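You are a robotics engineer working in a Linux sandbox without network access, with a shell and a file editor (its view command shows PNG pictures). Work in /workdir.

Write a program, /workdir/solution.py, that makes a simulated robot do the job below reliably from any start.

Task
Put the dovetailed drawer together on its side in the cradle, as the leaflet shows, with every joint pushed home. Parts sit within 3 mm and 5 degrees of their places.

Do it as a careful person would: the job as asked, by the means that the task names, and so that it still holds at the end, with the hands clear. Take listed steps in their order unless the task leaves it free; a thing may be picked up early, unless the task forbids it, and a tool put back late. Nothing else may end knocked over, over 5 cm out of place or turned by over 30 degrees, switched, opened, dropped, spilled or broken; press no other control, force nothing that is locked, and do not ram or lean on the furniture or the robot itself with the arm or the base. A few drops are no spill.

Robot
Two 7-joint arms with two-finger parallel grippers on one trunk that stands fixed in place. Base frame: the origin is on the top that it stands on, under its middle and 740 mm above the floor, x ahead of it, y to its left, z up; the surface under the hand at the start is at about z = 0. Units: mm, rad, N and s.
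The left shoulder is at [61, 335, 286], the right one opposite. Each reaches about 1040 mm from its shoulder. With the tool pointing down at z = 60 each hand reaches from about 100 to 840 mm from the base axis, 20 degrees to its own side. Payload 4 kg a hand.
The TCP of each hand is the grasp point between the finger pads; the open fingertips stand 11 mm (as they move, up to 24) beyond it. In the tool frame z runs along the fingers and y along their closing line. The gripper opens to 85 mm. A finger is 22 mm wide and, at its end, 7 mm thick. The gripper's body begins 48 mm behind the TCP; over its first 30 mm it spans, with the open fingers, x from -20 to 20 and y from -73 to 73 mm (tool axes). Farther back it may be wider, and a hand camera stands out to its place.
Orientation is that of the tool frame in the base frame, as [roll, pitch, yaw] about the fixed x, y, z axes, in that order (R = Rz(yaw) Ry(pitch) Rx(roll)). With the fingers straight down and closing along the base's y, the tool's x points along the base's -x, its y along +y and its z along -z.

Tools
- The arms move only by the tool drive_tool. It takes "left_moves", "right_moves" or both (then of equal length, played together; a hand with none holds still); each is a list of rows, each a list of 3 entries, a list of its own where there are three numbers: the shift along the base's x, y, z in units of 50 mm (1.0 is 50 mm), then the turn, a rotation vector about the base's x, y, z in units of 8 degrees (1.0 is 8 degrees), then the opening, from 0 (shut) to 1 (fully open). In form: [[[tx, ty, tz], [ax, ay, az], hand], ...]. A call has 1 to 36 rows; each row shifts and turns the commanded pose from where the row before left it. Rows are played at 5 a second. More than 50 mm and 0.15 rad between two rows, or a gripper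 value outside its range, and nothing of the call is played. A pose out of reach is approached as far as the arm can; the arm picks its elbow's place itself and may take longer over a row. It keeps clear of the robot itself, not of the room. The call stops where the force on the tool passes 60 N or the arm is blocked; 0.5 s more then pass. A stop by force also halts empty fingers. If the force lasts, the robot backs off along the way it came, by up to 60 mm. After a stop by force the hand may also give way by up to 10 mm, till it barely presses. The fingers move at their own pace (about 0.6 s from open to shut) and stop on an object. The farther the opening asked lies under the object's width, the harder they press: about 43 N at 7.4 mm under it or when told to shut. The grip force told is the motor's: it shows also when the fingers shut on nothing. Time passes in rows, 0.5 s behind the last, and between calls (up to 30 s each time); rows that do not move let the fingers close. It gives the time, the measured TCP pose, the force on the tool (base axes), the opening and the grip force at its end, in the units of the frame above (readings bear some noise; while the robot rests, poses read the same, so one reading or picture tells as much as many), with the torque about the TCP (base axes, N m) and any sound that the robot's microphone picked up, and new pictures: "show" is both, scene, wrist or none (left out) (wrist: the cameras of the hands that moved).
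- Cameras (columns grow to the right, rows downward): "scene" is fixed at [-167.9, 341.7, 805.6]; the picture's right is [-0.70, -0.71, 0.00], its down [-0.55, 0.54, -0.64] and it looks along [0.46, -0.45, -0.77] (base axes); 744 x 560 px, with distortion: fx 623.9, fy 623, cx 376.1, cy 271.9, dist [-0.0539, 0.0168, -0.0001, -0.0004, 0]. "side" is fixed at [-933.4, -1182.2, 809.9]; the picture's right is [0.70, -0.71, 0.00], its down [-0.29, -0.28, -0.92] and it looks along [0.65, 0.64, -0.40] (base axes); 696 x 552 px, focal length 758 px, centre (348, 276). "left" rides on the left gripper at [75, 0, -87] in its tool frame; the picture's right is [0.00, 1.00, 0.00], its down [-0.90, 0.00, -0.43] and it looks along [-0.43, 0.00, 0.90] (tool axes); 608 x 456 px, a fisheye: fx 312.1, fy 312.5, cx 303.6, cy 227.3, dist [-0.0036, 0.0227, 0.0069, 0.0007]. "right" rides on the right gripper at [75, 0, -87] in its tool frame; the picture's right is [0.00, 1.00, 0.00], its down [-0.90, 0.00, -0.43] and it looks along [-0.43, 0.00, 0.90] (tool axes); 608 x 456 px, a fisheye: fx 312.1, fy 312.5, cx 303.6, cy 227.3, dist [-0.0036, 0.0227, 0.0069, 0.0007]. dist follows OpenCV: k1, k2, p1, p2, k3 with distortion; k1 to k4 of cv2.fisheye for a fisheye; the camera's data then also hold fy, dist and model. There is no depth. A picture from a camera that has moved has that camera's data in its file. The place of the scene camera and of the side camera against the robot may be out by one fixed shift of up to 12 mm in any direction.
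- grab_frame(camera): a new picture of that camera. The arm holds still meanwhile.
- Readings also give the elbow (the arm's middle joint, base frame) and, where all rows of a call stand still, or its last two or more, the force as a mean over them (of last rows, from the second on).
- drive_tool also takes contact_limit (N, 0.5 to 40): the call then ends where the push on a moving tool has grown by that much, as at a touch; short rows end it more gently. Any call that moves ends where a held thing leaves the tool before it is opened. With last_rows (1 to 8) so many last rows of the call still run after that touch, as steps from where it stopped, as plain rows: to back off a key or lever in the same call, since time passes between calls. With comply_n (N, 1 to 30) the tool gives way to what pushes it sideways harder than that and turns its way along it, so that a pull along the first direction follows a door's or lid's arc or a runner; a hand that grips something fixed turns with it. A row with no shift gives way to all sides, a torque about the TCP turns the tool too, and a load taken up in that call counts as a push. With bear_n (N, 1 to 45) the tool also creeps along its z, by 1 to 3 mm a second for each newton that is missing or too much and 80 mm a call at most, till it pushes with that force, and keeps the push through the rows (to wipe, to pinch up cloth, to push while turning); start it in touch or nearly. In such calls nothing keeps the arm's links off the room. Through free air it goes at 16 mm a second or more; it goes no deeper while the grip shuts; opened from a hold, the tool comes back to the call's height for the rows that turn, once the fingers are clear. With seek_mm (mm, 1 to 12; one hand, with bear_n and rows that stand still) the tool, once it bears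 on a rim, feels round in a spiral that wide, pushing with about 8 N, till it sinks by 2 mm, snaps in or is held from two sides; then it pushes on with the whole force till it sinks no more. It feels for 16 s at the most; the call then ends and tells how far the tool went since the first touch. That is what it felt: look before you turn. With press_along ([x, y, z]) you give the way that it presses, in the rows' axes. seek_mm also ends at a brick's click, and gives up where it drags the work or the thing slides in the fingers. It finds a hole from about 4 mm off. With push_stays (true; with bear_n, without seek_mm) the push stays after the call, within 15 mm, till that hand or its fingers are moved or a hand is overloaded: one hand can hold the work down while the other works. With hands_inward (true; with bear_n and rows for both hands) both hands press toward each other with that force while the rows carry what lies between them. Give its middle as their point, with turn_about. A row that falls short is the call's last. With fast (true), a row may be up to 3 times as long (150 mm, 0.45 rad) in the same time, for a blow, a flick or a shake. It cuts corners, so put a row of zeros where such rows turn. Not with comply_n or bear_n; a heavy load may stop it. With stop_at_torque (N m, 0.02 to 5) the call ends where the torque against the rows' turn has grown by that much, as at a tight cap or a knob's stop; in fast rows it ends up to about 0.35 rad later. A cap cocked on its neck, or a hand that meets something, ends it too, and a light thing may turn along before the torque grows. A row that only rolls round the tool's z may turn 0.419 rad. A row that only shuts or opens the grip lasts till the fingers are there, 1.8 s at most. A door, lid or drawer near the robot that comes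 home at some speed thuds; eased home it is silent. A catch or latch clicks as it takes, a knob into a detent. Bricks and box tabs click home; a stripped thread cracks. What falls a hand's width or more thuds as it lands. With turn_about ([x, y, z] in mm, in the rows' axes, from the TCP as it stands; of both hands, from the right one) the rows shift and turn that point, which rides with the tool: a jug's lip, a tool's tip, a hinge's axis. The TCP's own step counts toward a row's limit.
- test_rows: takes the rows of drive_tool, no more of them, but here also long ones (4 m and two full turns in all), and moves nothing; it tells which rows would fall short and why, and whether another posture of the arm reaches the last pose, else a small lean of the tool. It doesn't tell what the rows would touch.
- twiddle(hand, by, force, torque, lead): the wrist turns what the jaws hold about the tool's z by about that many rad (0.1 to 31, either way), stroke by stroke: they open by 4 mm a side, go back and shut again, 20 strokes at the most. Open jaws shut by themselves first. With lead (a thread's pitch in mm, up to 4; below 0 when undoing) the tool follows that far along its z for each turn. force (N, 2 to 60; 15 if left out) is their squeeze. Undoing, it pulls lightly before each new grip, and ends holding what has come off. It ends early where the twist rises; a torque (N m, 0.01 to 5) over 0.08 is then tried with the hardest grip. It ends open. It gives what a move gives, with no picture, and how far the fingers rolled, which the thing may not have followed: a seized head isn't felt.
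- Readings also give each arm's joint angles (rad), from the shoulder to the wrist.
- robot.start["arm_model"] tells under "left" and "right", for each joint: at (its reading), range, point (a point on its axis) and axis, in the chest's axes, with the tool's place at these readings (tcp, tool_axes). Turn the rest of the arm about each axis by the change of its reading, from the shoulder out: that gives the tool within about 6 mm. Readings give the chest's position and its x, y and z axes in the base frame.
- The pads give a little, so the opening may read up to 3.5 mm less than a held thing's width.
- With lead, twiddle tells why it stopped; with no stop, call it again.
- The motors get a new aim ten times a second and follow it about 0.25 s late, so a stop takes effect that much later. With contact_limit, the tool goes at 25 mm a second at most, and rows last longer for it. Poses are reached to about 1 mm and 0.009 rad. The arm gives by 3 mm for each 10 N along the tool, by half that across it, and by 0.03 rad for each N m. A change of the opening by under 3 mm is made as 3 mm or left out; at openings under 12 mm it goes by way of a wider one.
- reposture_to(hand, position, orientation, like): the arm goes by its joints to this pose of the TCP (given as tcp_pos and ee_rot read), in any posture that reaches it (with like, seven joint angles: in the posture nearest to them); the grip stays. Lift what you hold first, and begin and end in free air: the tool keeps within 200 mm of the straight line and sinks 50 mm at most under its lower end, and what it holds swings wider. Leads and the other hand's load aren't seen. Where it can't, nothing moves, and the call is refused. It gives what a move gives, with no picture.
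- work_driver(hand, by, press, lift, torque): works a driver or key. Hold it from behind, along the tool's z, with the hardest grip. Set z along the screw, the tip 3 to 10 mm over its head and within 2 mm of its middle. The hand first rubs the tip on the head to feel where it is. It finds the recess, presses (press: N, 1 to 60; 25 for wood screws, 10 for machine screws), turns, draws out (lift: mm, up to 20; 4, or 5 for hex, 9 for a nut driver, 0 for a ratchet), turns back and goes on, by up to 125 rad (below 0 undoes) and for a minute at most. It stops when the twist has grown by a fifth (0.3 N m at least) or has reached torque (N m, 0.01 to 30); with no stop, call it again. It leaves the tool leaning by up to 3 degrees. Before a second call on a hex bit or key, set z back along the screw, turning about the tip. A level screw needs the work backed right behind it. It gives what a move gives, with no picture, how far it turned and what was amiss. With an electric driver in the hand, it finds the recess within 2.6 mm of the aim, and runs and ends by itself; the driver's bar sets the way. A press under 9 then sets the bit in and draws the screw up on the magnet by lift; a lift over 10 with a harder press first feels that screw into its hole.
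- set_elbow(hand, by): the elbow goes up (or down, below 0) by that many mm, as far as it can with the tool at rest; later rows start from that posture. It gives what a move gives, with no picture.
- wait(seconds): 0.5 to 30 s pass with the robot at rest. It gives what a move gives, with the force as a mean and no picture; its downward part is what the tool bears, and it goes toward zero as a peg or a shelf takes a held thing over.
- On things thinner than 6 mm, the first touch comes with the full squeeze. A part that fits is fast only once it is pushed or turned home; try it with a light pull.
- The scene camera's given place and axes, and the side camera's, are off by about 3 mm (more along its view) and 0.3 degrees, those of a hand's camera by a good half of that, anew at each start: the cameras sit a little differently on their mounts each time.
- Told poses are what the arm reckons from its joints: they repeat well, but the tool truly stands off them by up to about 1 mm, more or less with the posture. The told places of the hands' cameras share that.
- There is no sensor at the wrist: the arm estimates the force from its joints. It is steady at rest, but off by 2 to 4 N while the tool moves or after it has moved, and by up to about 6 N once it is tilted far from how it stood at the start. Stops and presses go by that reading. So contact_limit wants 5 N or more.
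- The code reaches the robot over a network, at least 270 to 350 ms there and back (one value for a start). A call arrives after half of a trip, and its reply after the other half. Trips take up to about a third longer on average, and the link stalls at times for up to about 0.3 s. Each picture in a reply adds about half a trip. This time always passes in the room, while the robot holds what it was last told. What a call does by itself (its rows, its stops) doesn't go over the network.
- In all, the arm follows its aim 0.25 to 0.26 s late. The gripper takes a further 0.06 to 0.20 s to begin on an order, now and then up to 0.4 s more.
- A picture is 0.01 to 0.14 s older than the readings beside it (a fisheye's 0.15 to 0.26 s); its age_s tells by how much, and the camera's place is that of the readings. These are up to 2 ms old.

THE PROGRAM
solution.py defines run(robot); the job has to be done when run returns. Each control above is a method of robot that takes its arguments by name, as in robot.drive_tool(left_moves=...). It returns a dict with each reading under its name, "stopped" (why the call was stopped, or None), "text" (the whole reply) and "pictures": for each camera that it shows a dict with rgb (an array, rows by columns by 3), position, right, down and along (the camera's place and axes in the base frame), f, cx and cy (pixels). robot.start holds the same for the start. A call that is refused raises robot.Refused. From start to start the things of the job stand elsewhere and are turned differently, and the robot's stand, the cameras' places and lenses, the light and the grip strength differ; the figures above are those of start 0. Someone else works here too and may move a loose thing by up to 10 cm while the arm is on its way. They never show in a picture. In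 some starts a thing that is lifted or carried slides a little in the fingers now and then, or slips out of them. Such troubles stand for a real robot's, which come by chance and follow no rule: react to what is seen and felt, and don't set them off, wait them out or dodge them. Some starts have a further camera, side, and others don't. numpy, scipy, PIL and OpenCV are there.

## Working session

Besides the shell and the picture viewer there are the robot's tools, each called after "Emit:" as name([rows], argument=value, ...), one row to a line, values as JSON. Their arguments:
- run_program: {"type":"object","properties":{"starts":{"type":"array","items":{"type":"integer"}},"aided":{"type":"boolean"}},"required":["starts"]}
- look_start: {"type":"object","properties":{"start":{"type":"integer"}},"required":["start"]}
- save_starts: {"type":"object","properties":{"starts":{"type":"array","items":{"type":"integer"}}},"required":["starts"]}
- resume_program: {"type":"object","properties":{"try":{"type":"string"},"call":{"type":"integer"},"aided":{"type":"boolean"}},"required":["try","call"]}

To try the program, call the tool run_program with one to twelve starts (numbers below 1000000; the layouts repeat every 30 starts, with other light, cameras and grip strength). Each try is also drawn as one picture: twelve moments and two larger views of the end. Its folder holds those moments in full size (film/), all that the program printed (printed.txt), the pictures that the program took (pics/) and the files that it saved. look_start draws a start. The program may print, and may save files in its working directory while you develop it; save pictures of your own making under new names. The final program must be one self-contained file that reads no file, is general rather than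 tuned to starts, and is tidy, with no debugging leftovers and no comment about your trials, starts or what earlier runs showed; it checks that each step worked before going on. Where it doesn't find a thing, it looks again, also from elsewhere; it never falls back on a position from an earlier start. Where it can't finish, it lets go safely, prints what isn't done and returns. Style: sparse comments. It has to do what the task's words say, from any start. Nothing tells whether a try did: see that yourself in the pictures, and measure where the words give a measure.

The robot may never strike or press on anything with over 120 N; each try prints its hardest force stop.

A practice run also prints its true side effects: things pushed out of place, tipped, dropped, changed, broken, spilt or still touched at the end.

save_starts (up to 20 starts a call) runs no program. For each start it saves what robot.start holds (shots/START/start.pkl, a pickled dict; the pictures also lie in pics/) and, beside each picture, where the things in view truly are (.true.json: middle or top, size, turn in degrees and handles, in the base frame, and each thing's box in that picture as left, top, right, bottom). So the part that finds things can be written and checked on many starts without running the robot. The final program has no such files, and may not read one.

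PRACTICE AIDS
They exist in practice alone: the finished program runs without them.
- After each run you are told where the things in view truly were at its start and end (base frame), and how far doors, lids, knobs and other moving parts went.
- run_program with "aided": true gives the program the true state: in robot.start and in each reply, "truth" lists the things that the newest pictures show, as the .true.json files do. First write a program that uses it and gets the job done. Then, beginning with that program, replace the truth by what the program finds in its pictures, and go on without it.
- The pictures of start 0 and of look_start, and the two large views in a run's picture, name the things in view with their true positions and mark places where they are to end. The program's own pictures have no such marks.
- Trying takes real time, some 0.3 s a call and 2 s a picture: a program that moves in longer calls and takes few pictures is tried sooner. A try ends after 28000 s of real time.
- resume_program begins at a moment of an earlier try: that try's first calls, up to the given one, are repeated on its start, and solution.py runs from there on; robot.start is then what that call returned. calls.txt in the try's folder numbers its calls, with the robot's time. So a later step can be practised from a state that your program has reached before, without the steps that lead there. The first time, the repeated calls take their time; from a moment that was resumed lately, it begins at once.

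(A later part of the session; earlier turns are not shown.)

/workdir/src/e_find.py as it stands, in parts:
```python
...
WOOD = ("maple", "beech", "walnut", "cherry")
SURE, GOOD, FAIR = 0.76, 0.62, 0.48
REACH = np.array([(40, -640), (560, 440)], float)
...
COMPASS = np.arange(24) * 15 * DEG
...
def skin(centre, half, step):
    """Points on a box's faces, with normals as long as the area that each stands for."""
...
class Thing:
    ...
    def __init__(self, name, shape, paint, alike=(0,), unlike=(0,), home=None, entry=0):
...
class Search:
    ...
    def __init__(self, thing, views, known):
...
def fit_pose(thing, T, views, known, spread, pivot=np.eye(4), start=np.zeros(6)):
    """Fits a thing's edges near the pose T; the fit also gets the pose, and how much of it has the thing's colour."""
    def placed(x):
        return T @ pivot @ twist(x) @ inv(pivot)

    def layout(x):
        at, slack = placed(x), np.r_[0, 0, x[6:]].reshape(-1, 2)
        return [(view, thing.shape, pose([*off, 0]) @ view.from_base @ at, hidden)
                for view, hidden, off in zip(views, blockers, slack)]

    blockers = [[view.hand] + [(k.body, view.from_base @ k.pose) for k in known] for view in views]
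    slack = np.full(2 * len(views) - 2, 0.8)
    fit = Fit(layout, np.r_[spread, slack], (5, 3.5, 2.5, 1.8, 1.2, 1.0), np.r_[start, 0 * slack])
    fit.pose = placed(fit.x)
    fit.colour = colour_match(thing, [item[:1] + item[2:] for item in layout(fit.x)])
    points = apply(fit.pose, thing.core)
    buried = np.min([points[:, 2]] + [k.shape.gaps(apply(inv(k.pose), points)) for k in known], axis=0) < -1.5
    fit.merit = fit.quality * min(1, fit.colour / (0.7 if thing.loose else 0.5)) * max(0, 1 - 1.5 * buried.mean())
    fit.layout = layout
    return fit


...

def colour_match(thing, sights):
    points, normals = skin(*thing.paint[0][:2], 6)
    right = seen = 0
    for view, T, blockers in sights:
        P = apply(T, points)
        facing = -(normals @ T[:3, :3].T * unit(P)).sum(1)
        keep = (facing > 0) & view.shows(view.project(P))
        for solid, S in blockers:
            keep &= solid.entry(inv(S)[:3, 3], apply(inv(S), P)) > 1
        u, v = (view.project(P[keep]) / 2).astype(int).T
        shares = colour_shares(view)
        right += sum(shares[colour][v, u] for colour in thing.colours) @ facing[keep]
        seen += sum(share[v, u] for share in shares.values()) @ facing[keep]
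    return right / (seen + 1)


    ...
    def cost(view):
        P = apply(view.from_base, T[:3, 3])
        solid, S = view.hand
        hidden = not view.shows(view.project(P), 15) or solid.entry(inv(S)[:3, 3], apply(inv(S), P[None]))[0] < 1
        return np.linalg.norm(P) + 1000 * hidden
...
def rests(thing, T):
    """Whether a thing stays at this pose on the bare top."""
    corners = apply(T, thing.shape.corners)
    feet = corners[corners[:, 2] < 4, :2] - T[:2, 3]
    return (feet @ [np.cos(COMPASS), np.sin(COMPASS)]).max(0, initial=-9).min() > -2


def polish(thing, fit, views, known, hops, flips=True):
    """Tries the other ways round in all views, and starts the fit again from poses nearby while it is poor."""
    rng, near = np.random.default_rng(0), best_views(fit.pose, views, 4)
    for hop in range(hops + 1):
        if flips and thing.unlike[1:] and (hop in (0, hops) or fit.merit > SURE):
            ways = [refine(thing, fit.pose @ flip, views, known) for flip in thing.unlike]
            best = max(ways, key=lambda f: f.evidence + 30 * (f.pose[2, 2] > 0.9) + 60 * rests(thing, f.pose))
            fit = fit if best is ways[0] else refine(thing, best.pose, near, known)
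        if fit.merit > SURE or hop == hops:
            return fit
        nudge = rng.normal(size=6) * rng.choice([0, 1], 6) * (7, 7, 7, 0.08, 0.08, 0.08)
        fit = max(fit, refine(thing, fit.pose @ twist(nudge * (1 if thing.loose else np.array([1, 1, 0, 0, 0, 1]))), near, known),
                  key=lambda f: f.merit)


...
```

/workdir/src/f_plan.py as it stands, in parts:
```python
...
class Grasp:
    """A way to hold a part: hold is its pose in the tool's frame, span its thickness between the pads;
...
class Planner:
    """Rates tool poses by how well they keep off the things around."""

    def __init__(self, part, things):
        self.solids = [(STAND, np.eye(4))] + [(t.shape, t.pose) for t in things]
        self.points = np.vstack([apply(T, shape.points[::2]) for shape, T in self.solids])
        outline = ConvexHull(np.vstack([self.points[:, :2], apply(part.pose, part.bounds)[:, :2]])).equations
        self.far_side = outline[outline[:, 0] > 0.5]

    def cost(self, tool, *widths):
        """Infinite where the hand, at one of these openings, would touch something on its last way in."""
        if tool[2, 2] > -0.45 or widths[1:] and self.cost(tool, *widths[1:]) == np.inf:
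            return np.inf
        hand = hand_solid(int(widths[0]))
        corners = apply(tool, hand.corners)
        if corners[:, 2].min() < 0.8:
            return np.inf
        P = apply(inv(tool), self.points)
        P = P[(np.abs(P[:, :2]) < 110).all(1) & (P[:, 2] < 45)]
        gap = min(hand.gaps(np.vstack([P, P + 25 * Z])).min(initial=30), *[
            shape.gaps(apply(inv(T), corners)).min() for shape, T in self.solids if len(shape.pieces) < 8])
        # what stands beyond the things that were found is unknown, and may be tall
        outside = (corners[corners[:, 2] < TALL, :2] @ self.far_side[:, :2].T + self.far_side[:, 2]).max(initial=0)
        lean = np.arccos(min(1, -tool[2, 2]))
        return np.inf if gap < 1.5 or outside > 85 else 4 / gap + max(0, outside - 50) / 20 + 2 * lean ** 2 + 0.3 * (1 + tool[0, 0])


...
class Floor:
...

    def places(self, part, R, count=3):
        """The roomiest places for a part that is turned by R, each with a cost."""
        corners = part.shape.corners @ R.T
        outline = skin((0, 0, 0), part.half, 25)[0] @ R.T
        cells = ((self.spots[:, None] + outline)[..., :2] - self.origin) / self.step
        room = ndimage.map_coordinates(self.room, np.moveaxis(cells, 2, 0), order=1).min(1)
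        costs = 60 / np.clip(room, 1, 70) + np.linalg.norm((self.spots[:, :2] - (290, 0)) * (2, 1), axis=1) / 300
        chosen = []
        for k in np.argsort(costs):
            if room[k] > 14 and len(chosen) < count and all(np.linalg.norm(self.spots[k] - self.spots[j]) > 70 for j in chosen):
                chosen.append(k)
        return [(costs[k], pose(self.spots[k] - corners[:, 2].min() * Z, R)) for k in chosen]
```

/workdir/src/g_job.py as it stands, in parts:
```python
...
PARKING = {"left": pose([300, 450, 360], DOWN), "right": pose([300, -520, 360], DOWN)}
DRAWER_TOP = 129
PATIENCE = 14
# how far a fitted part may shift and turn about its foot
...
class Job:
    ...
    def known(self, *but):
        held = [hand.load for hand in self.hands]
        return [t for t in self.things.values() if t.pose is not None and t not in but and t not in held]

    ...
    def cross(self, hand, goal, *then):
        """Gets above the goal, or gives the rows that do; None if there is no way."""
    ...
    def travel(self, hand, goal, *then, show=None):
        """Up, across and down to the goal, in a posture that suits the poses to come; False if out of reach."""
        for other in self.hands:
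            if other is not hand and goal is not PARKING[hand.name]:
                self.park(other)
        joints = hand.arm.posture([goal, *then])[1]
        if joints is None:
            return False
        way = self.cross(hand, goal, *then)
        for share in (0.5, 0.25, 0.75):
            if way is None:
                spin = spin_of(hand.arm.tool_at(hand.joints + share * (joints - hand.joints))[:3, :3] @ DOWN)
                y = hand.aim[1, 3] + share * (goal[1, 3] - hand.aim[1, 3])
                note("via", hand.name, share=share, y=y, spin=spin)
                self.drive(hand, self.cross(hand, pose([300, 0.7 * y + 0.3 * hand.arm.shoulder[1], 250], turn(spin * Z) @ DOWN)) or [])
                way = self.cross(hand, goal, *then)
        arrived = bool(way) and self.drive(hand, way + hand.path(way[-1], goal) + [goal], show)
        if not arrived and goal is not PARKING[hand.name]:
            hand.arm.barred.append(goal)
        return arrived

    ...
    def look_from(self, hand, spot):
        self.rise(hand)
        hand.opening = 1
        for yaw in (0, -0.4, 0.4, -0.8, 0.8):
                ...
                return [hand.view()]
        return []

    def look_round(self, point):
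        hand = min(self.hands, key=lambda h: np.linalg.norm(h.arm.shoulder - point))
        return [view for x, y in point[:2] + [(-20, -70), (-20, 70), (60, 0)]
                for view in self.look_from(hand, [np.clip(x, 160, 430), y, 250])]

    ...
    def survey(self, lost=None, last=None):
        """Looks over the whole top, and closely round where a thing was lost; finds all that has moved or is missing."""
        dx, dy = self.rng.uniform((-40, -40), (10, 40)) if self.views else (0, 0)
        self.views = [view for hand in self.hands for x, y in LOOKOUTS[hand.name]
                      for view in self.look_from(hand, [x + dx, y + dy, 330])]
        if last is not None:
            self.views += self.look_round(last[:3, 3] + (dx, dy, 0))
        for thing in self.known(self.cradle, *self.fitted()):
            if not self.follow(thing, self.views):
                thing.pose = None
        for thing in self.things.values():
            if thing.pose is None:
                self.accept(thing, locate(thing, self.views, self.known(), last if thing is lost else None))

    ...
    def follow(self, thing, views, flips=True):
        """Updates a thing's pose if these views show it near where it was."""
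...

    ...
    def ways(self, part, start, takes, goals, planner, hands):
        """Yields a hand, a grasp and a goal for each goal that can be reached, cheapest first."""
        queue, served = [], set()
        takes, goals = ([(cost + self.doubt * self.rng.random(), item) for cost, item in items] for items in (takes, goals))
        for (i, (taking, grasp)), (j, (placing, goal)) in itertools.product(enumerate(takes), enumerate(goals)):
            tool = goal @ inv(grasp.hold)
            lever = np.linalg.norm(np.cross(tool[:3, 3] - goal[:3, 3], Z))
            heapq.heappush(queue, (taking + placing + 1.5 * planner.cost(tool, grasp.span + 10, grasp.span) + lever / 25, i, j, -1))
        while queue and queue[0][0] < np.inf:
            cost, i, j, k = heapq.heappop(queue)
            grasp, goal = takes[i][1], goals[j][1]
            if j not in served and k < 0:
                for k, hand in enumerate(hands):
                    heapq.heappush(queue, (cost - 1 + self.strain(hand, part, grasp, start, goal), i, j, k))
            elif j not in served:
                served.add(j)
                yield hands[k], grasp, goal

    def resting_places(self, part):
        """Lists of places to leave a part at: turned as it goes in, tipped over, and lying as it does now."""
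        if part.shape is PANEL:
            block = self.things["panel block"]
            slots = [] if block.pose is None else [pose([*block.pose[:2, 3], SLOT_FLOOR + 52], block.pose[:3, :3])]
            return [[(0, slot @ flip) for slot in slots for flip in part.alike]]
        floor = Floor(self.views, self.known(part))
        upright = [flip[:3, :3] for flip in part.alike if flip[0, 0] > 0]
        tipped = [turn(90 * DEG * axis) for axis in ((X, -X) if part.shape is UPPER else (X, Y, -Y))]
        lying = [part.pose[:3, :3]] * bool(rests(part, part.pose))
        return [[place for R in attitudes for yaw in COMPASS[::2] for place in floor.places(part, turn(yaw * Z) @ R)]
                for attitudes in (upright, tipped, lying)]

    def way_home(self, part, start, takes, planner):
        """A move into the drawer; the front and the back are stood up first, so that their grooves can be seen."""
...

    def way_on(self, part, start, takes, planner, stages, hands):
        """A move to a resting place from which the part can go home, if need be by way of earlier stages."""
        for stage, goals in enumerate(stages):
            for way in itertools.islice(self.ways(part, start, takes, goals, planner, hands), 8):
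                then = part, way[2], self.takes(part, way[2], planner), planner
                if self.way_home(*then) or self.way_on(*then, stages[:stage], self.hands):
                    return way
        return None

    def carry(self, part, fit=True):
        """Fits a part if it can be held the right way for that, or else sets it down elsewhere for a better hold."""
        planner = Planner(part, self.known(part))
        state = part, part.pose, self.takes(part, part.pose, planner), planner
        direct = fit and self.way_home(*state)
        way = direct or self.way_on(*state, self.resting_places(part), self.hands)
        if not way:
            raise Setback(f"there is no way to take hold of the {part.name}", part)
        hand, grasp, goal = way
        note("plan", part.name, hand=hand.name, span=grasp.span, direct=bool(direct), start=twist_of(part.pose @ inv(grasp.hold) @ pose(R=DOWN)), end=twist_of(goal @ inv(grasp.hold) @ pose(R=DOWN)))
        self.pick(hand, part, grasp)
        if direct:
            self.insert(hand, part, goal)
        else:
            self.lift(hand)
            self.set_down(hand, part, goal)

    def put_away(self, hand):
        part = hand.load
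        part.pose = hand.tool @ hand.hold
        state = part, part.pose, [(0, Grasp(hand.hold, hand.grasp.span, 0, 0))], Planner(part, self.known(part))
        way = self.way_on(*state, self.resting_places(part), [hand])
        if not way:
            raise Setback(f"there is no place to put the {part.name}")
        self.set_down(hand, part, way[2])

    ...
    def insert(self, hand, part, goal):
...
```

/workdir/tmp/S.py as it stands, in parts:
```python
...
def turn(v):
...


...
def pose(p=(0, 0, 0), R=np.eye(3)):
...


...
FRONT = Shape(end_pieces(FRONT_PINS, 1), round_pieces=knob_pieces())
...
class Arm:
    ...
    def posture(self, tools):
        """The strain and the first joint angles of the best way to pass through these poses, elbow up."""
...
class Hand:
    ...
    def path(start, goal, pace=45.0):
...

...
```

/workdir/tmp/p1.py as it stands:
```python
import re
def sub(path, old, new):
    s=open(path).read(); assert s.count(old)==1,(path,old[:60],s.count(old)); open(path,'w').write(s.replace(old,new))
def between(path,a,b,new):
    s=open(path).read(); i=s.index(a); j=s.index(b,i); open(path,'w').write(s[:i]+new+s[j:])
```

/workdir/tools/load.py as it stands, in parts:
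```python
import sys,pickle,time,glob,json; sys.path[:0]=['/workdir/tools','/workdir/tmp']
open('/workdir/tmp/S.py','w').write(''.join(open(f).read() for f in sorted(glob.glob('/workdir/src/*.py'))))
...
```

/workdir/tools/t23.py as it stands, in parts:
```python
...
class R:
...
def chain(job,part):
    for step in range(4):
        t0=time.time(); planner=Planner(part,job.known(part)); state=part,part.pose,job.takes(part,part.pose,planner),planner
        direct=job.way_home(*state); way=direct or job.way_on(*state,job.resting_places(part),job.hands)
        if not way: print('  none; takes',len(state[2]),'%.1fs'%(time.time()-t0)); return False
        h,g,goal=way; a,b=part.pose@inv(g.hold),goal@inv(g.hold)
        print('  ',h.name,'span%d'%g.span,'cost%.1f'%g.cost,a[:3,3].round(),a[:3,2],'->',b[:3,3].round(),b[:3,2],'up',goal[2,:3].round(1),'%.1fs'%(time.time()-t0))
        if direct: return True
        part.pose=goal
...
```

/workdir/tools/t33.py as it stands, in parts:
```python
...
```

```bash
cd /workdir && export OMP_NUM_THREADS=1 OPENBLAS_NUM_THREADS=1 && cp -r src tmp/bak4 && cat > tmp/p3.py <<'EOF'
import sys; sys.path.insert(0,'/workdir/tmp')
from p1 import *
F='src/e_find.py'; J='src/g_job.py'; P='src/f_plan.py'
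sub(F,'''    fit.colour = colour_match(thing, [item[:1] + item[2:] for item in layout(fit.x)])
''','''    sights = [(view, S, hidden) for view, _, S, hidden in layout(fit.x)]
    right, seen = colour_match(*thing.paint[0][:2], thing.colours, sights)
    fit.colour = right / (seen + 1)
    if thing.shape is FRONT:
        right, seen = colour_match(*KNOB, [(view, S, hidden + [(thing.body, S)]) for view, S, hidden in sights])
        fit.evidence += 0.25 * (2 * right - seen)
''')
sub(F,'''def colour_match(thing, sights):
    points, normals = skin(*thing.paint[0][:2], 6)
''','''def colour_match(centre, half, colours, sights):
    """How much of a box's skin is seen in its colours, and how much is seen at all."""
    points, normals = skin(centre, half, 6)
''')
sub(F,'for colour in thing.colours) @ facing[keep]','for colour in colours) @ facing[keep]')
sub(F,'    return right / (seen + 1)\n','    return right, seen\n')
sub(F,'''SURE, GOOD''','''KNOB = (0, 20, 0), np.array([5, 3.1, 5]), ("maple", "beech")
SURE, GOOD''')
sub(F,'30 * (f.pose[2, 2] > 0.9)','12 * (f.pose[2, 2] > 0.9)')
sub(J,'if not self.follow(thing, self.views):','if not self.follow(thing, self.views, flips=False):')
sub(J,'''point[:2] + [(-20, -70), (-20, 70), (60, 0)]
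                for view in self.look_from(hand, [np.clip(x, 160, 430), y, 250])]''','''point[:2] + [(0, -120), (70, 0), (0, 120)]
                for view in self.look_from(hand, [np.clip(x, 230, 430), y, 220])]''')
sub(J,'''        joints = hand.arm.posture([goal, *then])[1]
        if joints is None:
            return False
        way = self.cross(hand, goal, *then)
        for share in (0.5, 0.25, 0.75):
''','''        joints, way = hand.arm.posture([goal, *then])[1], self.cross(hand, goal, *then)
        for share in () if joints is None else (0.5, 0.25, 0.75):
''')
sub(J,'''        if not arrived and goal is not PARKING[hand.name]:
            hand.arm.barred.append(goal)
''','''        if not arrived:
            hand.arm.barred += then
''')
sub(J,'PATIENCE = 14','PATIENCE = 24')
sub(J,'''(taking + placing + 1.5 * planner.cost(tool, grasp.span + 10, grasp.span) + lever / 25, i, j, -1))''',
 '''(taking + placing + 1.5 * planner.cost(tool, grasp.span + 10, grasp.span) + lever / 25, i, j, -1))''')
sub(J,'''            lever = np.linalg.norm(np.cross(tool[:3, 3] - goal[:3, 3], Z))
''','''            lever = np.linalg.norm((tool - goal)[:2, 3]) + 2 * max(0, (goal - tool)[2, 3])
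''')
sub(J,'''        lying = [part.pose[:3, :3]] * bool(rests(part, part.pose))
        return [[place for R in attitudes for yaw in COMPASS[::2] for place in floor.places(part, turn(yaw * Z) @ R)]
                for attitudes in (upright, tipped, lying)]
''','''        return [[place for R in attitudes for yaw in COMPASS[::2] for place in floor.places(part, turn(yaw * Z) @ R)]
                for attitudes in (upright, tipped, [part.pose[:3, :3]])]
''')
sub(J,'''                if self.way_home(*then) or self.way_on(*then, stages[:stage], self.hands):
                    return way
        return None
''','''                if rests(part, way[2]) and (self.way_home(*then) or self.way_on(*then, stages[:stage], self.hands)):
                    return way
        return None

    def way_aside(self, part, takes, planner, hands):
        """A move to a resting place: one that leads home, or else any that may open a new way."""
        state, stages = (part, part.pose, takes, planner), self.resting_places(part)
        return self.way_on(*state, stages, hands) or next(self.ways(*state[:3], sum(stages, []), planner, hands), None)
''')
sub(J,'''        planner = Planner(part, self.known(part))
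        state = part, part.pose, self.takes(part, part.pose, planner), planner
        direct = fit and self.way_home(*state)
        way = direct or self.way_on(*state, self.resting_places(part), self.hands)
''','''        planner = Planner(part, self.known(part), self.doubt)
        takes = self.takes(part, part.pose, planner)
        direct = fit and self.way_home(part, part.pose, takes, planner)
        way = direct or self.way_aside(part, takes, planner, self.hands)
''')
sub(J,'''        state = part, part.pose, [(0, Grasp(hand.hold, hand.grasp.span, 0, 0))], Planner(part, self.known(part))
        way = self.way_on(*state, self.resting_places(part), [hand])
''','''        held = Grasp(hand.hold, hand.grasp.span, 0, 0)
        way = self.way_aside(part, [(0, held)], Planner(part, self.known(part), self.doubt), [hand])
''')
sub(P,'''    def __init__(self, part, things):
        self.solids''','''    def __init__(self, part, things, doubt):
        self.leeway = 85 + 20 * doubt
        self.solids''')
sub(P,'outside > 85 else','outside > self.leeway else')
sub(P,'''        chosen = []
        for k in np.argsort(costs):''','''        # a board's faces are best seen when they look to the sides
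        costs, chosen = costs + abs(R[0, 1]), []
        for k in np.argsort(costs):''')
sub(P,'def places(self, part, R, count=3)','def places(self, part, R, count=4)')
EOF
python tmp/p3.py; bash tools/b.sh; sed -n '/^def rests/,/^def polish/p' src/e_find.py; sed -i 's/planner=Planner(part,job.known(part)); state=part,part.pose,job.takes(part,part.pose,planner),planner/planner=Planner(part,job.known(part),job.doubt); state=part,part.pose,job.takes(part,part.pose,planner),planner/; s/way=direct or job.way_on(\*state,job.resting_places(part),job.hands)/way=direct or job.way_aside(part,state[2],planner,job.hands)/' tools/t23.py; python tools/t23.py 037_start174 132 "upper side"; python tools/t33.py $(ls runs | grep -E "^(037|026)_") 034_start174 027_start144 034_start153 034_start159
```

```text
def rests(thing, T):
    """Whether a thing stays at this pose on the bare top."""
    corners = apply(T, thing.shape.corners)
    feet = corners[corners[:, 2] < 4, :2] - T[:2, 3]
    return (feet @ [np.cos(COMPASS), np.sin(COMPASS)]).max(0, initial=-9).min() > -2


def polish(thing, fit, views, known, hops, flips=True):
   right span55 cost6.0 [ 436. -377.   22.] [ 0.  0. -1.] -> [166. -16.  21.] [ 0.  0. -1.] up [ 0.4 -0.   0.9] 3.2s
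   right span56 cost4.1 [172. -17.  33.] [-0.42  0.08 -0.9 ] -> [321. -31. 141.] [ 0.  0. -1.] up [0. 0. 1.] 0.3s
026_start103 75 74 62 76 87 83 85 83 59 39 53s
026_start105 82 71 72 82 85 78 89 87 77 83 22s
026_start114 79 67 68 83 83 80 88 77 75(front d1 a180) 82 23s
026_start120 80 75 72 87 84 85 91 88 82 88 15s
026_start92 82 66 77 85 81 80 86 72 84 86 15s
026_start94 81 75 74 80 81 76 87 78 80 88 13s
037_start163 82 73 70 87 84 82 90 85 75 86 26s
037_start174 82 67 74 86 82 78 89 78 75(front d1 a180) 84 20s
037_start182 82 59 72 82 83 80 86 72 84 87 20s
037_start184 83 72 75 87 81 77 89 77 81 89 14s
037_start185 81 64 75 84 77 76 86 75 79 79 17s
037_start187 82 68 74 86 82 76 87 76 86 84 15s
037_start191 82 74 74 85 84 80 87 82 79 board NONE 19s
037_start192 80 69 67 82 83 83 86 75 81 86 17s
037_start194 81 71 72 87 85 77 81 81 82 86 16s
037_start195 79 64 71 80 78 75 90 79 74 83 29s
034_start174 82 69 73 87 82 78 89 78 76(front d0 a180) 85 21s
027_start144 81 72 72 88 81 77 91 80 77(front d0 a180) 86 22s
034_start153 77 68 63 66 75 74 87 68 79 board NONE 22s
034_start159 79 64 65 81 77 76 80 77 71 82 19s
```

Emit:
run_program(starts=[174,195,196,197,198,199,200,201,202,203], aided=true)

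```text
start 174: the program ran to its end; ended at 2751 s after 681 calls; force stops 0; side effects: none; picture: runs/038_start174/film.png
truly, at the start (base frame, mm): drawer front middle [226.0, 173.0, 28.0], turned -138.0 degrees; drawer back middle [422.0, 209.0, 68.0], turned -5.0 degrees; drawer bottom middle [401.0, -194.0, 60.0], turned 19.0 degrees; divider middle [322.0, 218.0, 60.0], turned -5.0 degrees; divider middle [372.0, 213.0, 60.0], turned -5.0 degrees; upper drawer side middle [434.0, -375.0, 18.0], turned 47.0 degrees; carton leaflet middle [631.0, 305.0, 133.0], turned 90.0 degrees; slim diamond middle [470.0, 325.0, 10.0], turned -83.0 degrees; drawer leaflet middle [637.0, -141.0, 133.0], turned -90.0 degrees; panel block middle [402.0, -196.0, 15.0], turned -71.0 degrees; slotted block middle [347.0, 215.0, 15.0], turned -5.0 degrees; slim diamond middle [375.0, 372.0, 10.0], turned -86.0 degrees; lower drawer side middle [320.0, -30.0, 15.0], turned -90.0 degrees; slim diamond middle [470.0, 420.0, 10.0], turned -99.0 degrees; slim diamond middle [280.0, 325.0, 10.0], turned -96.0 degrees; board rest middle [370.0, -325.0, 7.0], turned -90.0 degrees
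truly, at the end (base frame, mm): drawer front middle [319.0, 68.0, 69.0], turned -90.0 degrees; drawer back middle [319.0, -120.0, 69.0], turned -90.0 degrees; drawer bottom middle [338.0, -31.0, 69.0], turned 90.0 degrees; divider middle [313.0, -2.0, 69.0], turned -90.0 degrees; divider middle [312.0, -58.0, 69.0], turned -90.0 degrees; upper drawer side middle [319.0, -30.0, 123.0], turned -90.0 degrees; slim diamond middle [280.0, 420.0, 10.0], turned -82.0 degrees; slim diamond middle [375.0, 372.0, 10.0], turned -86.0 degrees; slim diamond middle [280.0, 325.0, 10.0], turned -96.0 degrees; ten-sided frame middle [335.0, 600.0, 12.0], turned -90.0 degrees; slim diamond middle [470.0, 420.0, 10.0], turned -99.0 degrees; slim diamond middle [470.0, 325.0, 10.0], turned -83.0 degrees; board rest middle [369.0, -324.0, 7.0], turned -90.0 degrees; slotted block middle [347.0, 215.0, 15.0], turned -5.0 degrees
Setback: the front slipped out of the fingers.
Setback: the front slipped out of the fingers.
Setback: the upper side lies otherwise than was thought.
Setback: the upper side slipped out of the fingers.
Setback: the upper side slipped out of the fingers.
Setback: the upper side slipped out of the fingers.
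Setback: the upper side slipped out of the fingers.
Setback: the upper side slipped out of the fingers.
The drawer is together.
fitted [1, 1, 1, 1, 1, 1] calls 681 views 235

start 195: the program ran to its end; ended at 956 s after 290 calls; force stops 0; side effects: none; picture: runs/038_start195/film.png
truly, at the start (base frame, mm): drawer front middle [179.0, -68.0, 15.0], turned -88.0 degrees; drawer back middle [347.0, 141.0, 68.0], turned -30.0 degrees; drawer bottom middle [321.0, -186.0, 60.0], turned 6.0 degrees; divider middle [260.0, 190.0, 60.0], turned -30.0 degrees; divider middle [304.0, 165.0, 60.0], turned -30.0 degrees; upper drawer side middle [404.0, -409.0, 14.0], turned -123.0 degrees; drawer leaflet middle [633.0, -171.0, 133.0], turned -88.0 degrees; panel block middle [321.0, -189.0, 15.0], turned -84.0 degrees; board rest middle [329.0, -344.0, 7.0], turned -106.0 degrees; lower drawer side middle [320.0, -30.0, 15.0], turned -90.0 degrees; slotted block middle [282.0, 178.0, 15.0], turned -30.0 degrees; slim diamond middle [280.0, 325.0, 10.0], turned -96.0 degrees; slim diamond middle [470.0, 325.0, 10.0], turned -83.0 degrees; slim diamond middle [375.0, 372.0, 10.0], turned -86.0 degrees; carton leaflet middle [631.0, 305.0, 133.0], turned 90.0 degrees
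truly, at the end (base frame, mm): drawer front middle [321.0, 69.0, 69.0], turned -90.0 degrees; drawer back middle [321.0, -120.0, 69.0], turned -90.0 degrees; drawer bottom middle [340.0, -30.0, 69.0], turned 90.0 degrees; divider middle [314.0, -59.0, 69.0], turned -90.0 degrees; divider middle [314.0, -3.0, 69.0], turned -90.0 degrees; upper drawer side middle [321.0, -31.0, 123.0], turned -90.0 degrees; slim diamond middle [280.0, 420.0, 10.0], turned -82.0 degrees; slim diamond middle [375.0, 372.0, 10.0], turned -86.0 degrees; slim diamond middle [280.0, 325.0, 10.0], turned -96.0 degrees; ten-sided frame middle [335.0, 600.0, 12.0], turned -90.0 degrees; slim diamond middle [470.0, 420.0, 10.0], turned -99.0 degrees; board rest middle [329.0, -344.0, 7.0], turned -107.0 degrees; slim diamond middle [470.0, 325.0, 10.0], turned -83.0 degrees; slotted block middle [282.0, 178.0, 15.0], turned -30.0 degrees
The drawer is together.
fitted [1, 1, 1, 1, 1, 1] calls 290 views 73

start 196: the program ran to its end; ended at 720 s after 216 calls; force stops 0; side effects: none; picture: runs/038_start196/film.png
truly, at the start (base frame, mm): drawer front middle [119.0, 47.0, 60.0], turned -106.0 degrees; drawer back middle [319.0, 188.0, 68.0], turned -22.0 degrees; drawer bottom middle [227.0, -204.0, 60.0], turned -12.0 degrees; divider middle [226.0, 225.0, 60.0], turned -22.0 degrees; divider middle [272.0, 206.0, 60.0], turned -22.0 degrees; upper drawer side middle [273.0, -422.0, 16.0], turned 51.0 degrees; carton leaflet middle [581.0, 305.0, 133.0], turned 90.0 degrees; drawer leaflet middle [580.0, -138.0, 133.0], turned -88.0 degrees; slim diamond middle [420.0, 325.0, 10.0], turned -83.0 degrees; slim diamond middle [420.0, 420.0, 10.0], turned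 -99.0 degrees; slim diamond middle [325.0, 372.0, 10.0], turned -86.0 degrees; slotted block middle [249.0, 216.0, 15.0], turned -22.0 degrees; slim diamond middle [230.0, 325.0, 10.0], turned -96.0 degrees; slim diamond middle [230.0, 420.0, 10.0], turned -82.0 degrees; panel block middle [227.0, -206.0, 15.0], turned -102.0 degrees; board rest middle [231.0, -340.0, 7.0], turned -103.0 degrees
truly, at the end (base frame, mm): drawer front middle [271.0, 70.0, 69.0], turned -90.0 degrees; drawer back middle [271.0, -119.0, 69.0], turned -90.0 degrees; drawer bottom middle [290.0, -29.0, 69.0], turned -90.0 degrees; divider middle [265.0, -58.0, 69.0], turned -90.0 degrees; divider middle [263.0, -2.0, 69.0], turned -90.0 degrees; upper drawer side middle [271.0, -29.0, 123.0], turned -90.0 degrees; slim diamond middle [230.0, 420.0, 10.0], turned -82.0 degrees; slim diamond middle [325.0, 372.0, 10.0], turned -86.0 degrees; slim diamond middle [420.0, 420.0, 10.0], turned -99.0 degrees; slim diamond middle [230.0, 325.0, 10.0], turned -96.0 degrees; ten-sided frame middle [285.0, 600.0, 12.0], turned -90.0 degrees; slim diamond middle [420.0, 325.0, 10.0], turned -83.0 degrees; board rest middle [231.0, -339.0, 7.0], turned -103.0 degrees; slotted block middle [248.0, 216.0, 15.0], turned -21.0 degrees; carton leaflet middle [581.0, 305.0, 133.0], turned 90.0 degrees
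truly, parts that move: brown carton left top flap turns from 90 (shut) to 0 (open) degrees: 0 at the start, 0 to 0 on the way, 0 at the end
The drawer is together.
fitted [1, 1, 1, 1, 1, 1] calls 216 views 53

start 197: the program ran to its end; ended at 556 s after 193 calls; force stops 0; side effects: none; picture: runs/038_start197/film.png
truly, at the start (base frame, mm): drawer front middle [419.0, 142.0, 60.0], turned 14.0 degrees; drawer back middle [402.0, 336.0, 68.0], turned 11.0 degrees; drawer bottom middle [361.0, -115.0, 60.0], turned 38.0 degrees; divider middle [303.0, 317.0, 60.0], turned 11.0 degrees; divider middle [353.0, 327.0, 60.0], turned 11.0 degrees; upper drawer side middle [295.0, -324.0, 6.0], turned -156.0 degrees; drawer leaflet middle [572.0, -74.0, 133.0], turned -92.0 degrees; panel block middle [363.0, -117.0, 15.0], turned -52.0 degrees; carton leaflet middle [581.0, 405.0, 133.0], turned 90.0 degrees; board rest middle [320.0, -225.0, 7.0], turned -90.0 degrees; lower drawer side middle [270.0, 70.0, 15.0], turned -90.0 degrees; slim diamond middle [420.0, 425.0, 10.0], turned -83.0 degrees; slim diamond middle [420.0, 520.0, 10.0], turned -99.0 degrees; slotted block middle [328.0, 322.0, 15.0], turned 11.0 degrees; slim diamond middle [325.0, 472.0, 10.0], turned -86.0 degrees; slim diamond middle [230.0, 425.0, 10.0], turned -96.0 degrees
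truly, at the end (base frame, mm): drawer front middle [269.0, 169.0, 69.0], turned -90.0 degrees; drawer back middle [270.0, -19.0, 69.0], turned -90.0 degrees; drawer bottom middle [289.0, 71.0, 69.0], turned 90.0 degrees; divider middle [263.0, 42.0, 69.0], turned -90.0 degrees; divider middle [263.0, 98.0, 69.0], turned -90.0 degrees; upper drawer side middle [270.0, 70.0, 123.0], turned -90.0 degrees; slim diamond middle [325.0, 472.0, 10.0], turned -86.0 degrees; slim diamond middle [230.0, 425.0, 10.0], turned -96.0 degrees; slim diamond middle [230.0, 520.0, 10.0], turned -82.0 degrees; slotted block middle [328.0, 322.0, 15.0], turned 11.0 degrees; slim diamond middle [420.0, 425.0, 10.0], turned -83.0 degrees; slim diamond middle [420.0, 520.0, 10.0], turned -99.0 degrees; carton leaflet middle [581.0, 405.0, 133.0], turned 90.0 degrees; ten-sided frame middle [285.0, 700.0, 12.0], turned -90.0 degrees
truly, parts that move: brown carton front top flap turns from 90 (shut) to 0 (open) degrees: 0 at the start, 0 to 0 on the way, 0 at the end
The drawer is together.
fitted [1, 1, 1, 1, 1, 1] calls 193 views 53

start 198: the program ran to its end; ended at 774 s after 264 calls; force stops 0; side effects: none; picture: runs/038_start198/film.png
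truly, at the start (base frame, mm): drawer front middle [430.0, -68.0, 60.0], turned 169.0 degrees; drawer back middle [419.0, 191.0, 68.0], turned -5.0 degrees; drawer bottom middle [384.0, -175.0, 60.0], turned 15.0 degrees; divider middle [319.0, 199.0, 60.0], turned -5.0 degrees; divider middle [369.0, 195.0, 60.0], turned -5.0 degrees; upper drawer side middle [286.0, -330.0, 17.0], turned 49.0 degrees; carton leaflet middle [631.0, 355.0, 133.0], turned 90.0 degrees; drawer leaflet middle [614.0, -142.0, 133.0], turned -87.0 degrees; slotted block middle [344.0, 197.0, 15.0], turned -5.0 degrees; slim diamond middle [470.0, 375.0, 10.0], turned -83.0 degrees; panel block middle [384.0, -178.0, 15.0], turned -75.0 degrees; board rest middle [370.0, -275.0, 7.0], turned -90.0 degrees; slim diamond middle [375.0, 422.0, 10.0], turned -86.0 degrees; slim diamond middle [470.0, 470.0, 10.0], turned -99.0 degrees; lower drawer side middle [320.0, 20.0, 15.0], turned -90.0 degrees; slim diamond middle [280.0, 375.0, 10.0], turned -96.0 degrees
truly, at the end (base frame, mm): drawer front middle [319.0, 119.0, 69.0], turned -90.0 degrees; drawer back middle [320.0, -69.0, 69.0], turned -90.0 degrees; drawer bottom middle [338.0, 20.0, 69.0], turned 90.0 degrees; divider middle [313.0, 48.0, 69.0], turned -90.0 degrees; divider middle [312.0, -8.0, 69.0], turned -90.0 degrees; upper drawer side middle [319.0, 21.0, 123.0], turned -90.0 degrees; slim diamond middle [280.0, 470.0, 10.0], turned -82.0 degrees; slim diamond middle [280.0, 375.0, 10.0], turned -96.0 degrees; slim diamond middle [375.0, 422.0, 10.0], turned -86.0 degrees; slim diamond middle [470.0, 470.0, 10.0], turned -99.0 degrees; slim diamond middle [470.0, 375.0, 10.0], turned -83.0 degrees; ten-sided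 frame middle [335.0, 650.0, 12.0], turned -90.0 degrees; slotted block middle [344.0, 197.0, 15.0], turned -5.0 degrees; board rest middle [370.0, -275.0, 7.0], turned -90.0 degrees; carton leaflet middle [631.0, 355.0, 133.0], turned 90.0 degrees
The drawer is together.
fitted [1, 1, 1, 1, 1, 1] calls 264 views 61

start 199: the program ran to its end; ended at 656 s after 223 calls; force stops 0; side effects: none; picture: runs/038_start199/film.png
truly, at the start (base frame, mm): drawer front middle [477.0, 26.0, 60.0], turned 79.0 degrees; drawer back middle [476.0, 134.0, 68.0], turned -21.0 degrees; drawer bottom middle [239.0, -260.0, 60.0], turned 13.0 degrees; divider middle [382.0, 171.0, 60.0], turned -21.0 degrees; divider middle [429.0, 153.0, 60.0], turned -21.0 degrees; upper drawer side middle [274.0, -451.0, 15.0], turned 77.0 degrees; drawer leaflet middle [596.0, -235.0, 133.0], turned -89.0 degrees; board rest middle [370.0, -375.0, 7.0], turned -90.0 degrees; slotted block middle [406.0, 162.0, 15.0], turned -21.0 degrees; panel block middle [239.0, -262.0, 15.0], turned -77.0 degrees; lower drawer side middle [320.0, -80.0, 15.0], turned -90.0 degrees; slim diamond middle [280.0, 275.0, 10.0], turned -96.0 degrees; slim diamond middle [470.0, 275.0, 10.0], turned -83.0 degrees; slim diamond middle [375.0, 322.0, 10.0], turned -86.0 degrees; carton leaflet middle [631.0, 255.0, 133.0], turned 90.0 degrees
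truly, at the end (base frame, mm): drawer front middle [319.0, 18.0, 69.0], turned -90.0 degrees; drawer back middle [320.0, -170.0, 69.0], turned -90.0 degrees; drawer bottom middle [338.0, -81.0, 69.0], turned 90.0 degrees; divider middle [314.0, -53.0, 69.0], turned -90.0 degrees; divider middle [313.0, -109.0, 69.0], turned -90.0 degrees; upper drawer side middle [320.0, -81.0, 123.0], turned -90.0 degrees; slim diamond middle [280.0, 370.0, 10.0], turned -82.0 degrees; ten-sided frame middle [335.0, 550.0, 12.0], turned -90.0 degrees; slim diamond middle [375.0, 322.0, 10.0], turned -86.0 degrees; board rest middle [371.0, -375.0, 7.0], turned -90.0 degrees; slim diamond middle [280.0, 275.0, 10.0], turned -96.0 degrees; slim diamond middle [470.0, 370.0, 10.0], turned -99.0 degrees; slim diamond middle [470.0, 275.0, 10.0], turned -83.0 degrees; panel block middle [239.0, -262.0, 15.0], turned -77.0 degrees
The drawer is together.
fitted [1, 1, 1, 1, 1, 1] calls 223 views 53

start 200: the program ran to its end; ended at 589 s after 201 calls; force stops 0; side effects: none; picture: runs/038_start200/film.png
truly, at the start (base frame, mm): drawer front middle [438.0, 145.0, 60.0], turned -93.0 degrees; drawer back middle [313.0, 284.0, 68.0], turned 14.0 degrees; drawer bottom middle [354.0, -171.0, 60.0], turned -4.0 degrees; divider middle [216.0, 260.0, 60.0], turned 14.0 degrees; divider middle [264.0, 272.0, 60.0], turned 14.0 degrees; upper drawer side middle [389.0, -10.0, 6.0], turned -116.0 degrees; carton leaflet middle [581.0, 355.0, 133.0], turned 90.0 degrees; drawer leaflet middle [579.0, -153.0, 133.0], turned -93.0 degrees; slim diamond middle [420.0, 375.0, 10.0], turned -83.0 degrees; slim diamond middle [420.0, 470.0, 10.0], turned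 -99.0 degrees; panel block middle [354.0, -174.0, 15.0], turned -94.0 degrees; slim diamond middle [325.0, 422.0, 10.0], turned -86.0 degrees; lower drawer side middle [270.0, 20.0, 15.0], turned -90.0 degrees; board rest middle [320.0, -275.0, 7.0], turned -90.0 degrees; slim diamond middle [230.0, 375.0, 10.0], turned -96.0 degrees; slotted block middle [240.0, 266.0, 15.0], turned 14.0 degrees
truly, at the end (base frame, mm): drawer front middle [269.0, 118.0, 69.0], turned -90.0 degrees; drawer back middle [269.0, -70.0, 69.0], turned -90.0 degrees; drawer bottom middle [288.0, 20.0, 69.0], turned -90.0 degrees; divider middle [262.0, -8.0, 69.0], turned -90.0 degrees; divider middle [263.0, 48.0, 69.0], turned -90.0 degrees; upper drawer side middle [269.0, 19.0, 123.0], turned -90.0 degrees; slim diamond middle [325.0, 422.0, 10.0], turned -86.0 degrees; slim diamond middle [230.0, 470.0, 10.0], turned -82.0 degrees; slim diamond middle [230.0, 375.0, 10.0], turned -96.0 degrees; slim diamond middle [420.0, 470.0, 10.0], turned -99.0 degrees; slim diamond middle [420.0, 375.0, 10.0], turned -83.0 degrees; slotted block middle [240.0, 266.0, 15.0], turned 14.0 degrees; ten-sided frame middle [285.0, 650.0, 12.0], turned -90.0 degrees; carton leaflet middle [581.0, 355.0, 133.0], turned 90.0 degrees; board rest middle [320.0, -275.0, 7.0], turned -90.0 degrees
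The drawer is together.
fitted [1, 1, 1, 1, 1, 1] calls 201 views 53

start 201: the program ran to its end; ended at 769 s after 252 calls; force stops 0; side effects: none; picture: runs/038_start201/film.png
truly, at the start (base frame, mm): drawer front middle [154.0, 141.0, 60.0], turned 161.0 degrees; drawer back middle [395.0, 162.0, 68.0], turned 4.0 degrees; drawer bottom middle [255.0, -184.0, 60.0], turned -4.0 degrees; divider middle [295.0, 155.0, 60.0], turned 4.0 degrees; divider middle [345.0, 158.0, 60.0], turned 4.0 degrees; upper drawer side middle [398.0, -17.0, 6.0], turned -68.0 degrees; carton leaflet middle [581.0, 305.0, 133.0], turned 90.0 degrees; drawer leaflet middle [589.0, -150.0, 133.0], turned -90.0 degrees; slim diamond middle [420.0, 325.0, 10.0], turned -83.0 degrees; slim diamond middle [420.0, 420.0, 10.0], turned -99.0 degrees; slotted block middle [320.0, 157.0, 15.0], turned 4.0 degrees; slim diamond middle [325.0, 372.0, 10.0], turned -86.0 degrees; lower drawer side middle [270.0, -30.0, 15.0], turned -90.0 degrees; panel block middle [255.0, -186.0, 15.0], turned -94.0 degrees; board rest middle [320.0, -325.0, 7.0], turned -90.0 degrees; slim diamond middle [230.0, 325.0, 10.0], turned -96.0 degrees
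truly, at the end (base frame, mm): drawer front middle [270.0, 68.0, 69.0], turned -89.0 degrees; drawer back middle [271.0, -120.0, 69.0], turned -90.0 degrees; drawer bottom middle [290.0, -30.0, 69.0], turned -90.0 degrees; divider middle [264.0, -3.0, 69.0], turned -90.0 degrees; divider middle [264.0, -59.0, 69.0], turned -90.0 degrees; upper drawer side middle [271.0, -31.0, 123.0], turned -90.0 degrees; slim diamond middle [230.0, 420.0, 10.0], turned -82.0 degrees; slim diamond middle [325.0, 372.0, 10.0], turned -86.0 degrees; slim diamond middle [420.0, 420.0, 10.0], turned -99.0 degrees; slim diamond middle [230.0, 325.0, 10.0], turned -96.0 degrees; ten-sided frame middle [285.0, 600.0, 12.0], turned -90.0 degrees; slim diamond middle [420.0, 325.0, 10.0], turned -83.0 degrees; board rest middle [320.0, -325.0, 7.0], turned -90.0 degrees; carton leaflet middle [581.0, 305.0, 133.0], turned 90.0 degrees
The first divider isn't home.
The drawer is together.
fitted [1, 1, 1, 1, 1, 1] calls 252 views 64

start 202: the program ran to its end; ended at 681 s after 223 calls; force stops 0; side effects: none; picture: runs/038_start202/film.png
truly, at the start (base frame, mm): drawer front middle [99.0, 17.0, 60.0], turned -82.0 degrees; drawer back middle [352.0, 195.0, 68.0], turned 13.0 degrees; drawer bottom middle [283.0, -294.0, 60.0], turned -1.0 degrees; divider middle [254.0, 173.0, 60.0], turned 13.0 degrees; divider middle [303.0, 184.0, 60.0], turned 13.0 degrees; upper drawer side middle [138.0, -471.0, 6.0], turned 173.0 degrees; drawer leaflet middle [514.0, -292.0, 133.0], turned -84.0 degrees; carton leaflet middle [531.0, 255.0, 133.0], turned 90.0 degrees; slim diamond middle [370.0, 275.0, 10.0], turned -83.0 degrees; slotted block middle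 [279.0, 178.0, 15.0], turned 13.0 degrees; panel block middle [283.0, -296.0, 15.0], turned -91.0 degrees; board rest middle [270.0, -375.0, 7.0], turned -90.0 degrees; slim diamond middle [370.0, 370.0, 10.0], turned -99.0 degrees; slim diamond middle [275.0, 322.0, 10.0], turned -86.0 degrees; slim diamond middle [180.0, 275.0, 10.0], turned -96.0 degrees; lower drawer side middle [220.0, -80.0, 15.0], turned -90.0 degrees
truly, at the end (base frame, mm): drawer front middle [219.0, 19.0, 69.0], turned -90.0 degrees; drawer back middle [219.0, -169.0, 69.0], turned -90.0 degrees; drawer bottom middle [238.0, -79.0, 69.0], turned 90.0 degrees; divider middle [212.0, -108.0, 69.0], turned -90.0 degrees; divider middle [212.0, -52.0, 69.0], turned -90.0 degrees; upper drawer side middle [219.0, -80.0, 123.0], turned -90.0 degrees; slim diamond middle [370.0, 370.0, 10.0], turned -99.0 degrees; ten-sided frame middle [235.0, 550.0, 12.0], turned -90.0 degrees; slim diamond middle [275.0, 322.0, 10.0], turned -86.0 degrees; slim diamond middle [180.0, 370.0, 10.0], turned -82.0 degrees; board rest middle [270.0, -375.0, 7.0], turned -90.0 degrees; slim diamond middle [370.0, 275.0, 10.0], turned -83.0 degrees; slim diamond middle [180.0, 275.0, 10.0], turned -96.0 degrees; panel block middle [283.0, -296.0, 15.0], turned -91.0 degrees; drawer leaflet middle [514.0, -292.0, 133.0], turned -84.0 degrees; carton leaflet middle [531.0, 255.0, 133.0], turned 90.0 degrees
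The drawer is together.
fitted [1, 1, 1, 1, 1, 1] calls 223 views 57

start 203: the program ran to its end; ended at 3221 s after 686 calls; force stops 0; side effects: dovetail side a tipped; picture: runs/038_start203/film.png
truly, at the start (base frame, mm): drawer front middle [476.0, 79.0, 60.0], turned 86.0 degrees; drawer back middle [386.0, 209.0, 68.0], turned -4.0 degrees; drawer bottom middle [318.0, -186.0, 60.0], turned 8.0 degrees; divider middle [287.0, 216.0, 60.0], turned -4.0 degrees; divider middle [337.0, 213.0, 60.0], turned -4.0 degrees; upper drawer side middle [324.0, -322.0, 20.0], turned 5.0 degrees; carton leaflet middle [631.0, 355.0, 133.0], turned 90.0 degrees; slim diamond middle [470.0, 375.0, 10.0], turned -83.0 degrees; drawer leaflet middle [627.0, -169.0, 133.0], turned -90.0 degrees; slotted block middle [312.0, 214.0, 15.0], turned -4.0 degrees; slim diamond middle [375.0, 422.0, 10.0], turned -86.0 degrees; panel block middle [318.0, -188.0, 15.0], turned -82.0 degrees; slim diamond middle [470.0, 470.0, 10.0], turned -99.0 degrees; lower drawer side middle [320.0, 20.0, 15.0], turned -90.0 degrees; slim diamond middle [280.0, 375.0, 10.0], turned -96.0 degrees; board rest middle [324.0, -322.0, 7.0], turned -85.0 degrees
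truly, at the end (base frame, mm): drawer front middle [358.0, 124.0, 43.0], turned -90.0 degrees; drawer back middle [189.0, -64.0, 60.0], turned 61.0 degrees; drawer bottom middle [363.0, 21.0, 20.0], turned 94.0 degrees; divider middle [189.0, 8.0, 52.0], turned -90.0 degrees; divider middle [166.0, -160.0, 52.0], turned -60.0 degrees; upper drawer side middle [324.0, -322.0, 20.0], turned 5.0 degrees; slim diamond middle [280.0, 470.0, 10.0], turned -82.0 degrees; slim diamond middle [280.0, 375.0, 10.0], turned -96.0 degrees; slim diamond middle [375.0, 422.0, 10.0], turned -86.0 degrees; slim diamond middle [470.0, 470.0, 10.0], turned -99.0 degrees; slim diamond middle [470.0, 375.0, 10.0], turned -83.0 degrees; ten-sided frame middle [335.0, 650.0, 12.0], turned -90.0 degrees; board rest middle [324.0, -322.0, 7.0], turned -85.0 degrees; slotted block middle [309.0, 215.0, 15.0], turned -4.0 degrees; carton leaflet middle [631.0, 355.0, 133.0], turned 90.0 degrees
The front isn't home.
The back isn't home.
The bottom isn't home.
The first divider isn't home.
The second divider isn't home.
Setback: the second divider isn't where it was seen.
Setback: the fingers met something on their way to the second divider.
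Setback: there is no way to take hold of the bottom.
Setback: there is no way to take hold of the bottom.
Setback: there is no way to take hold of the bottom.
Setback: there is no way to take hold of the bottom.
Setback: there is no way to take hold of the bottom.
Setback: there is no way to take hold of the bottom.
Setback: there is no way to take hold of the bottom.
Setback: there is no way to take hold of the bottom.
Setback: there is no way to take hold of the bottom.
Setback: there is no way to take hold of the bottom.
Setback: there is no way to take hold of the bottom.
Setback: there is no way to take hold of the bottom.
Setback: there is no way to take hold of the bottom.
Setback: there is no way to take hold of the bottom.
Setback: there is no way to take hold of the bottom.
Setback: there is no way to take hold of the bottom.
Setback: there is no way to take hold of the bottom.
Setback: there is no way to take hold of the bottom.
Not done: front, back, bottom, first divider, second divider, upper side.
fitted [0, 0, 0, 0, 0, 0] calls 686 views 278
```

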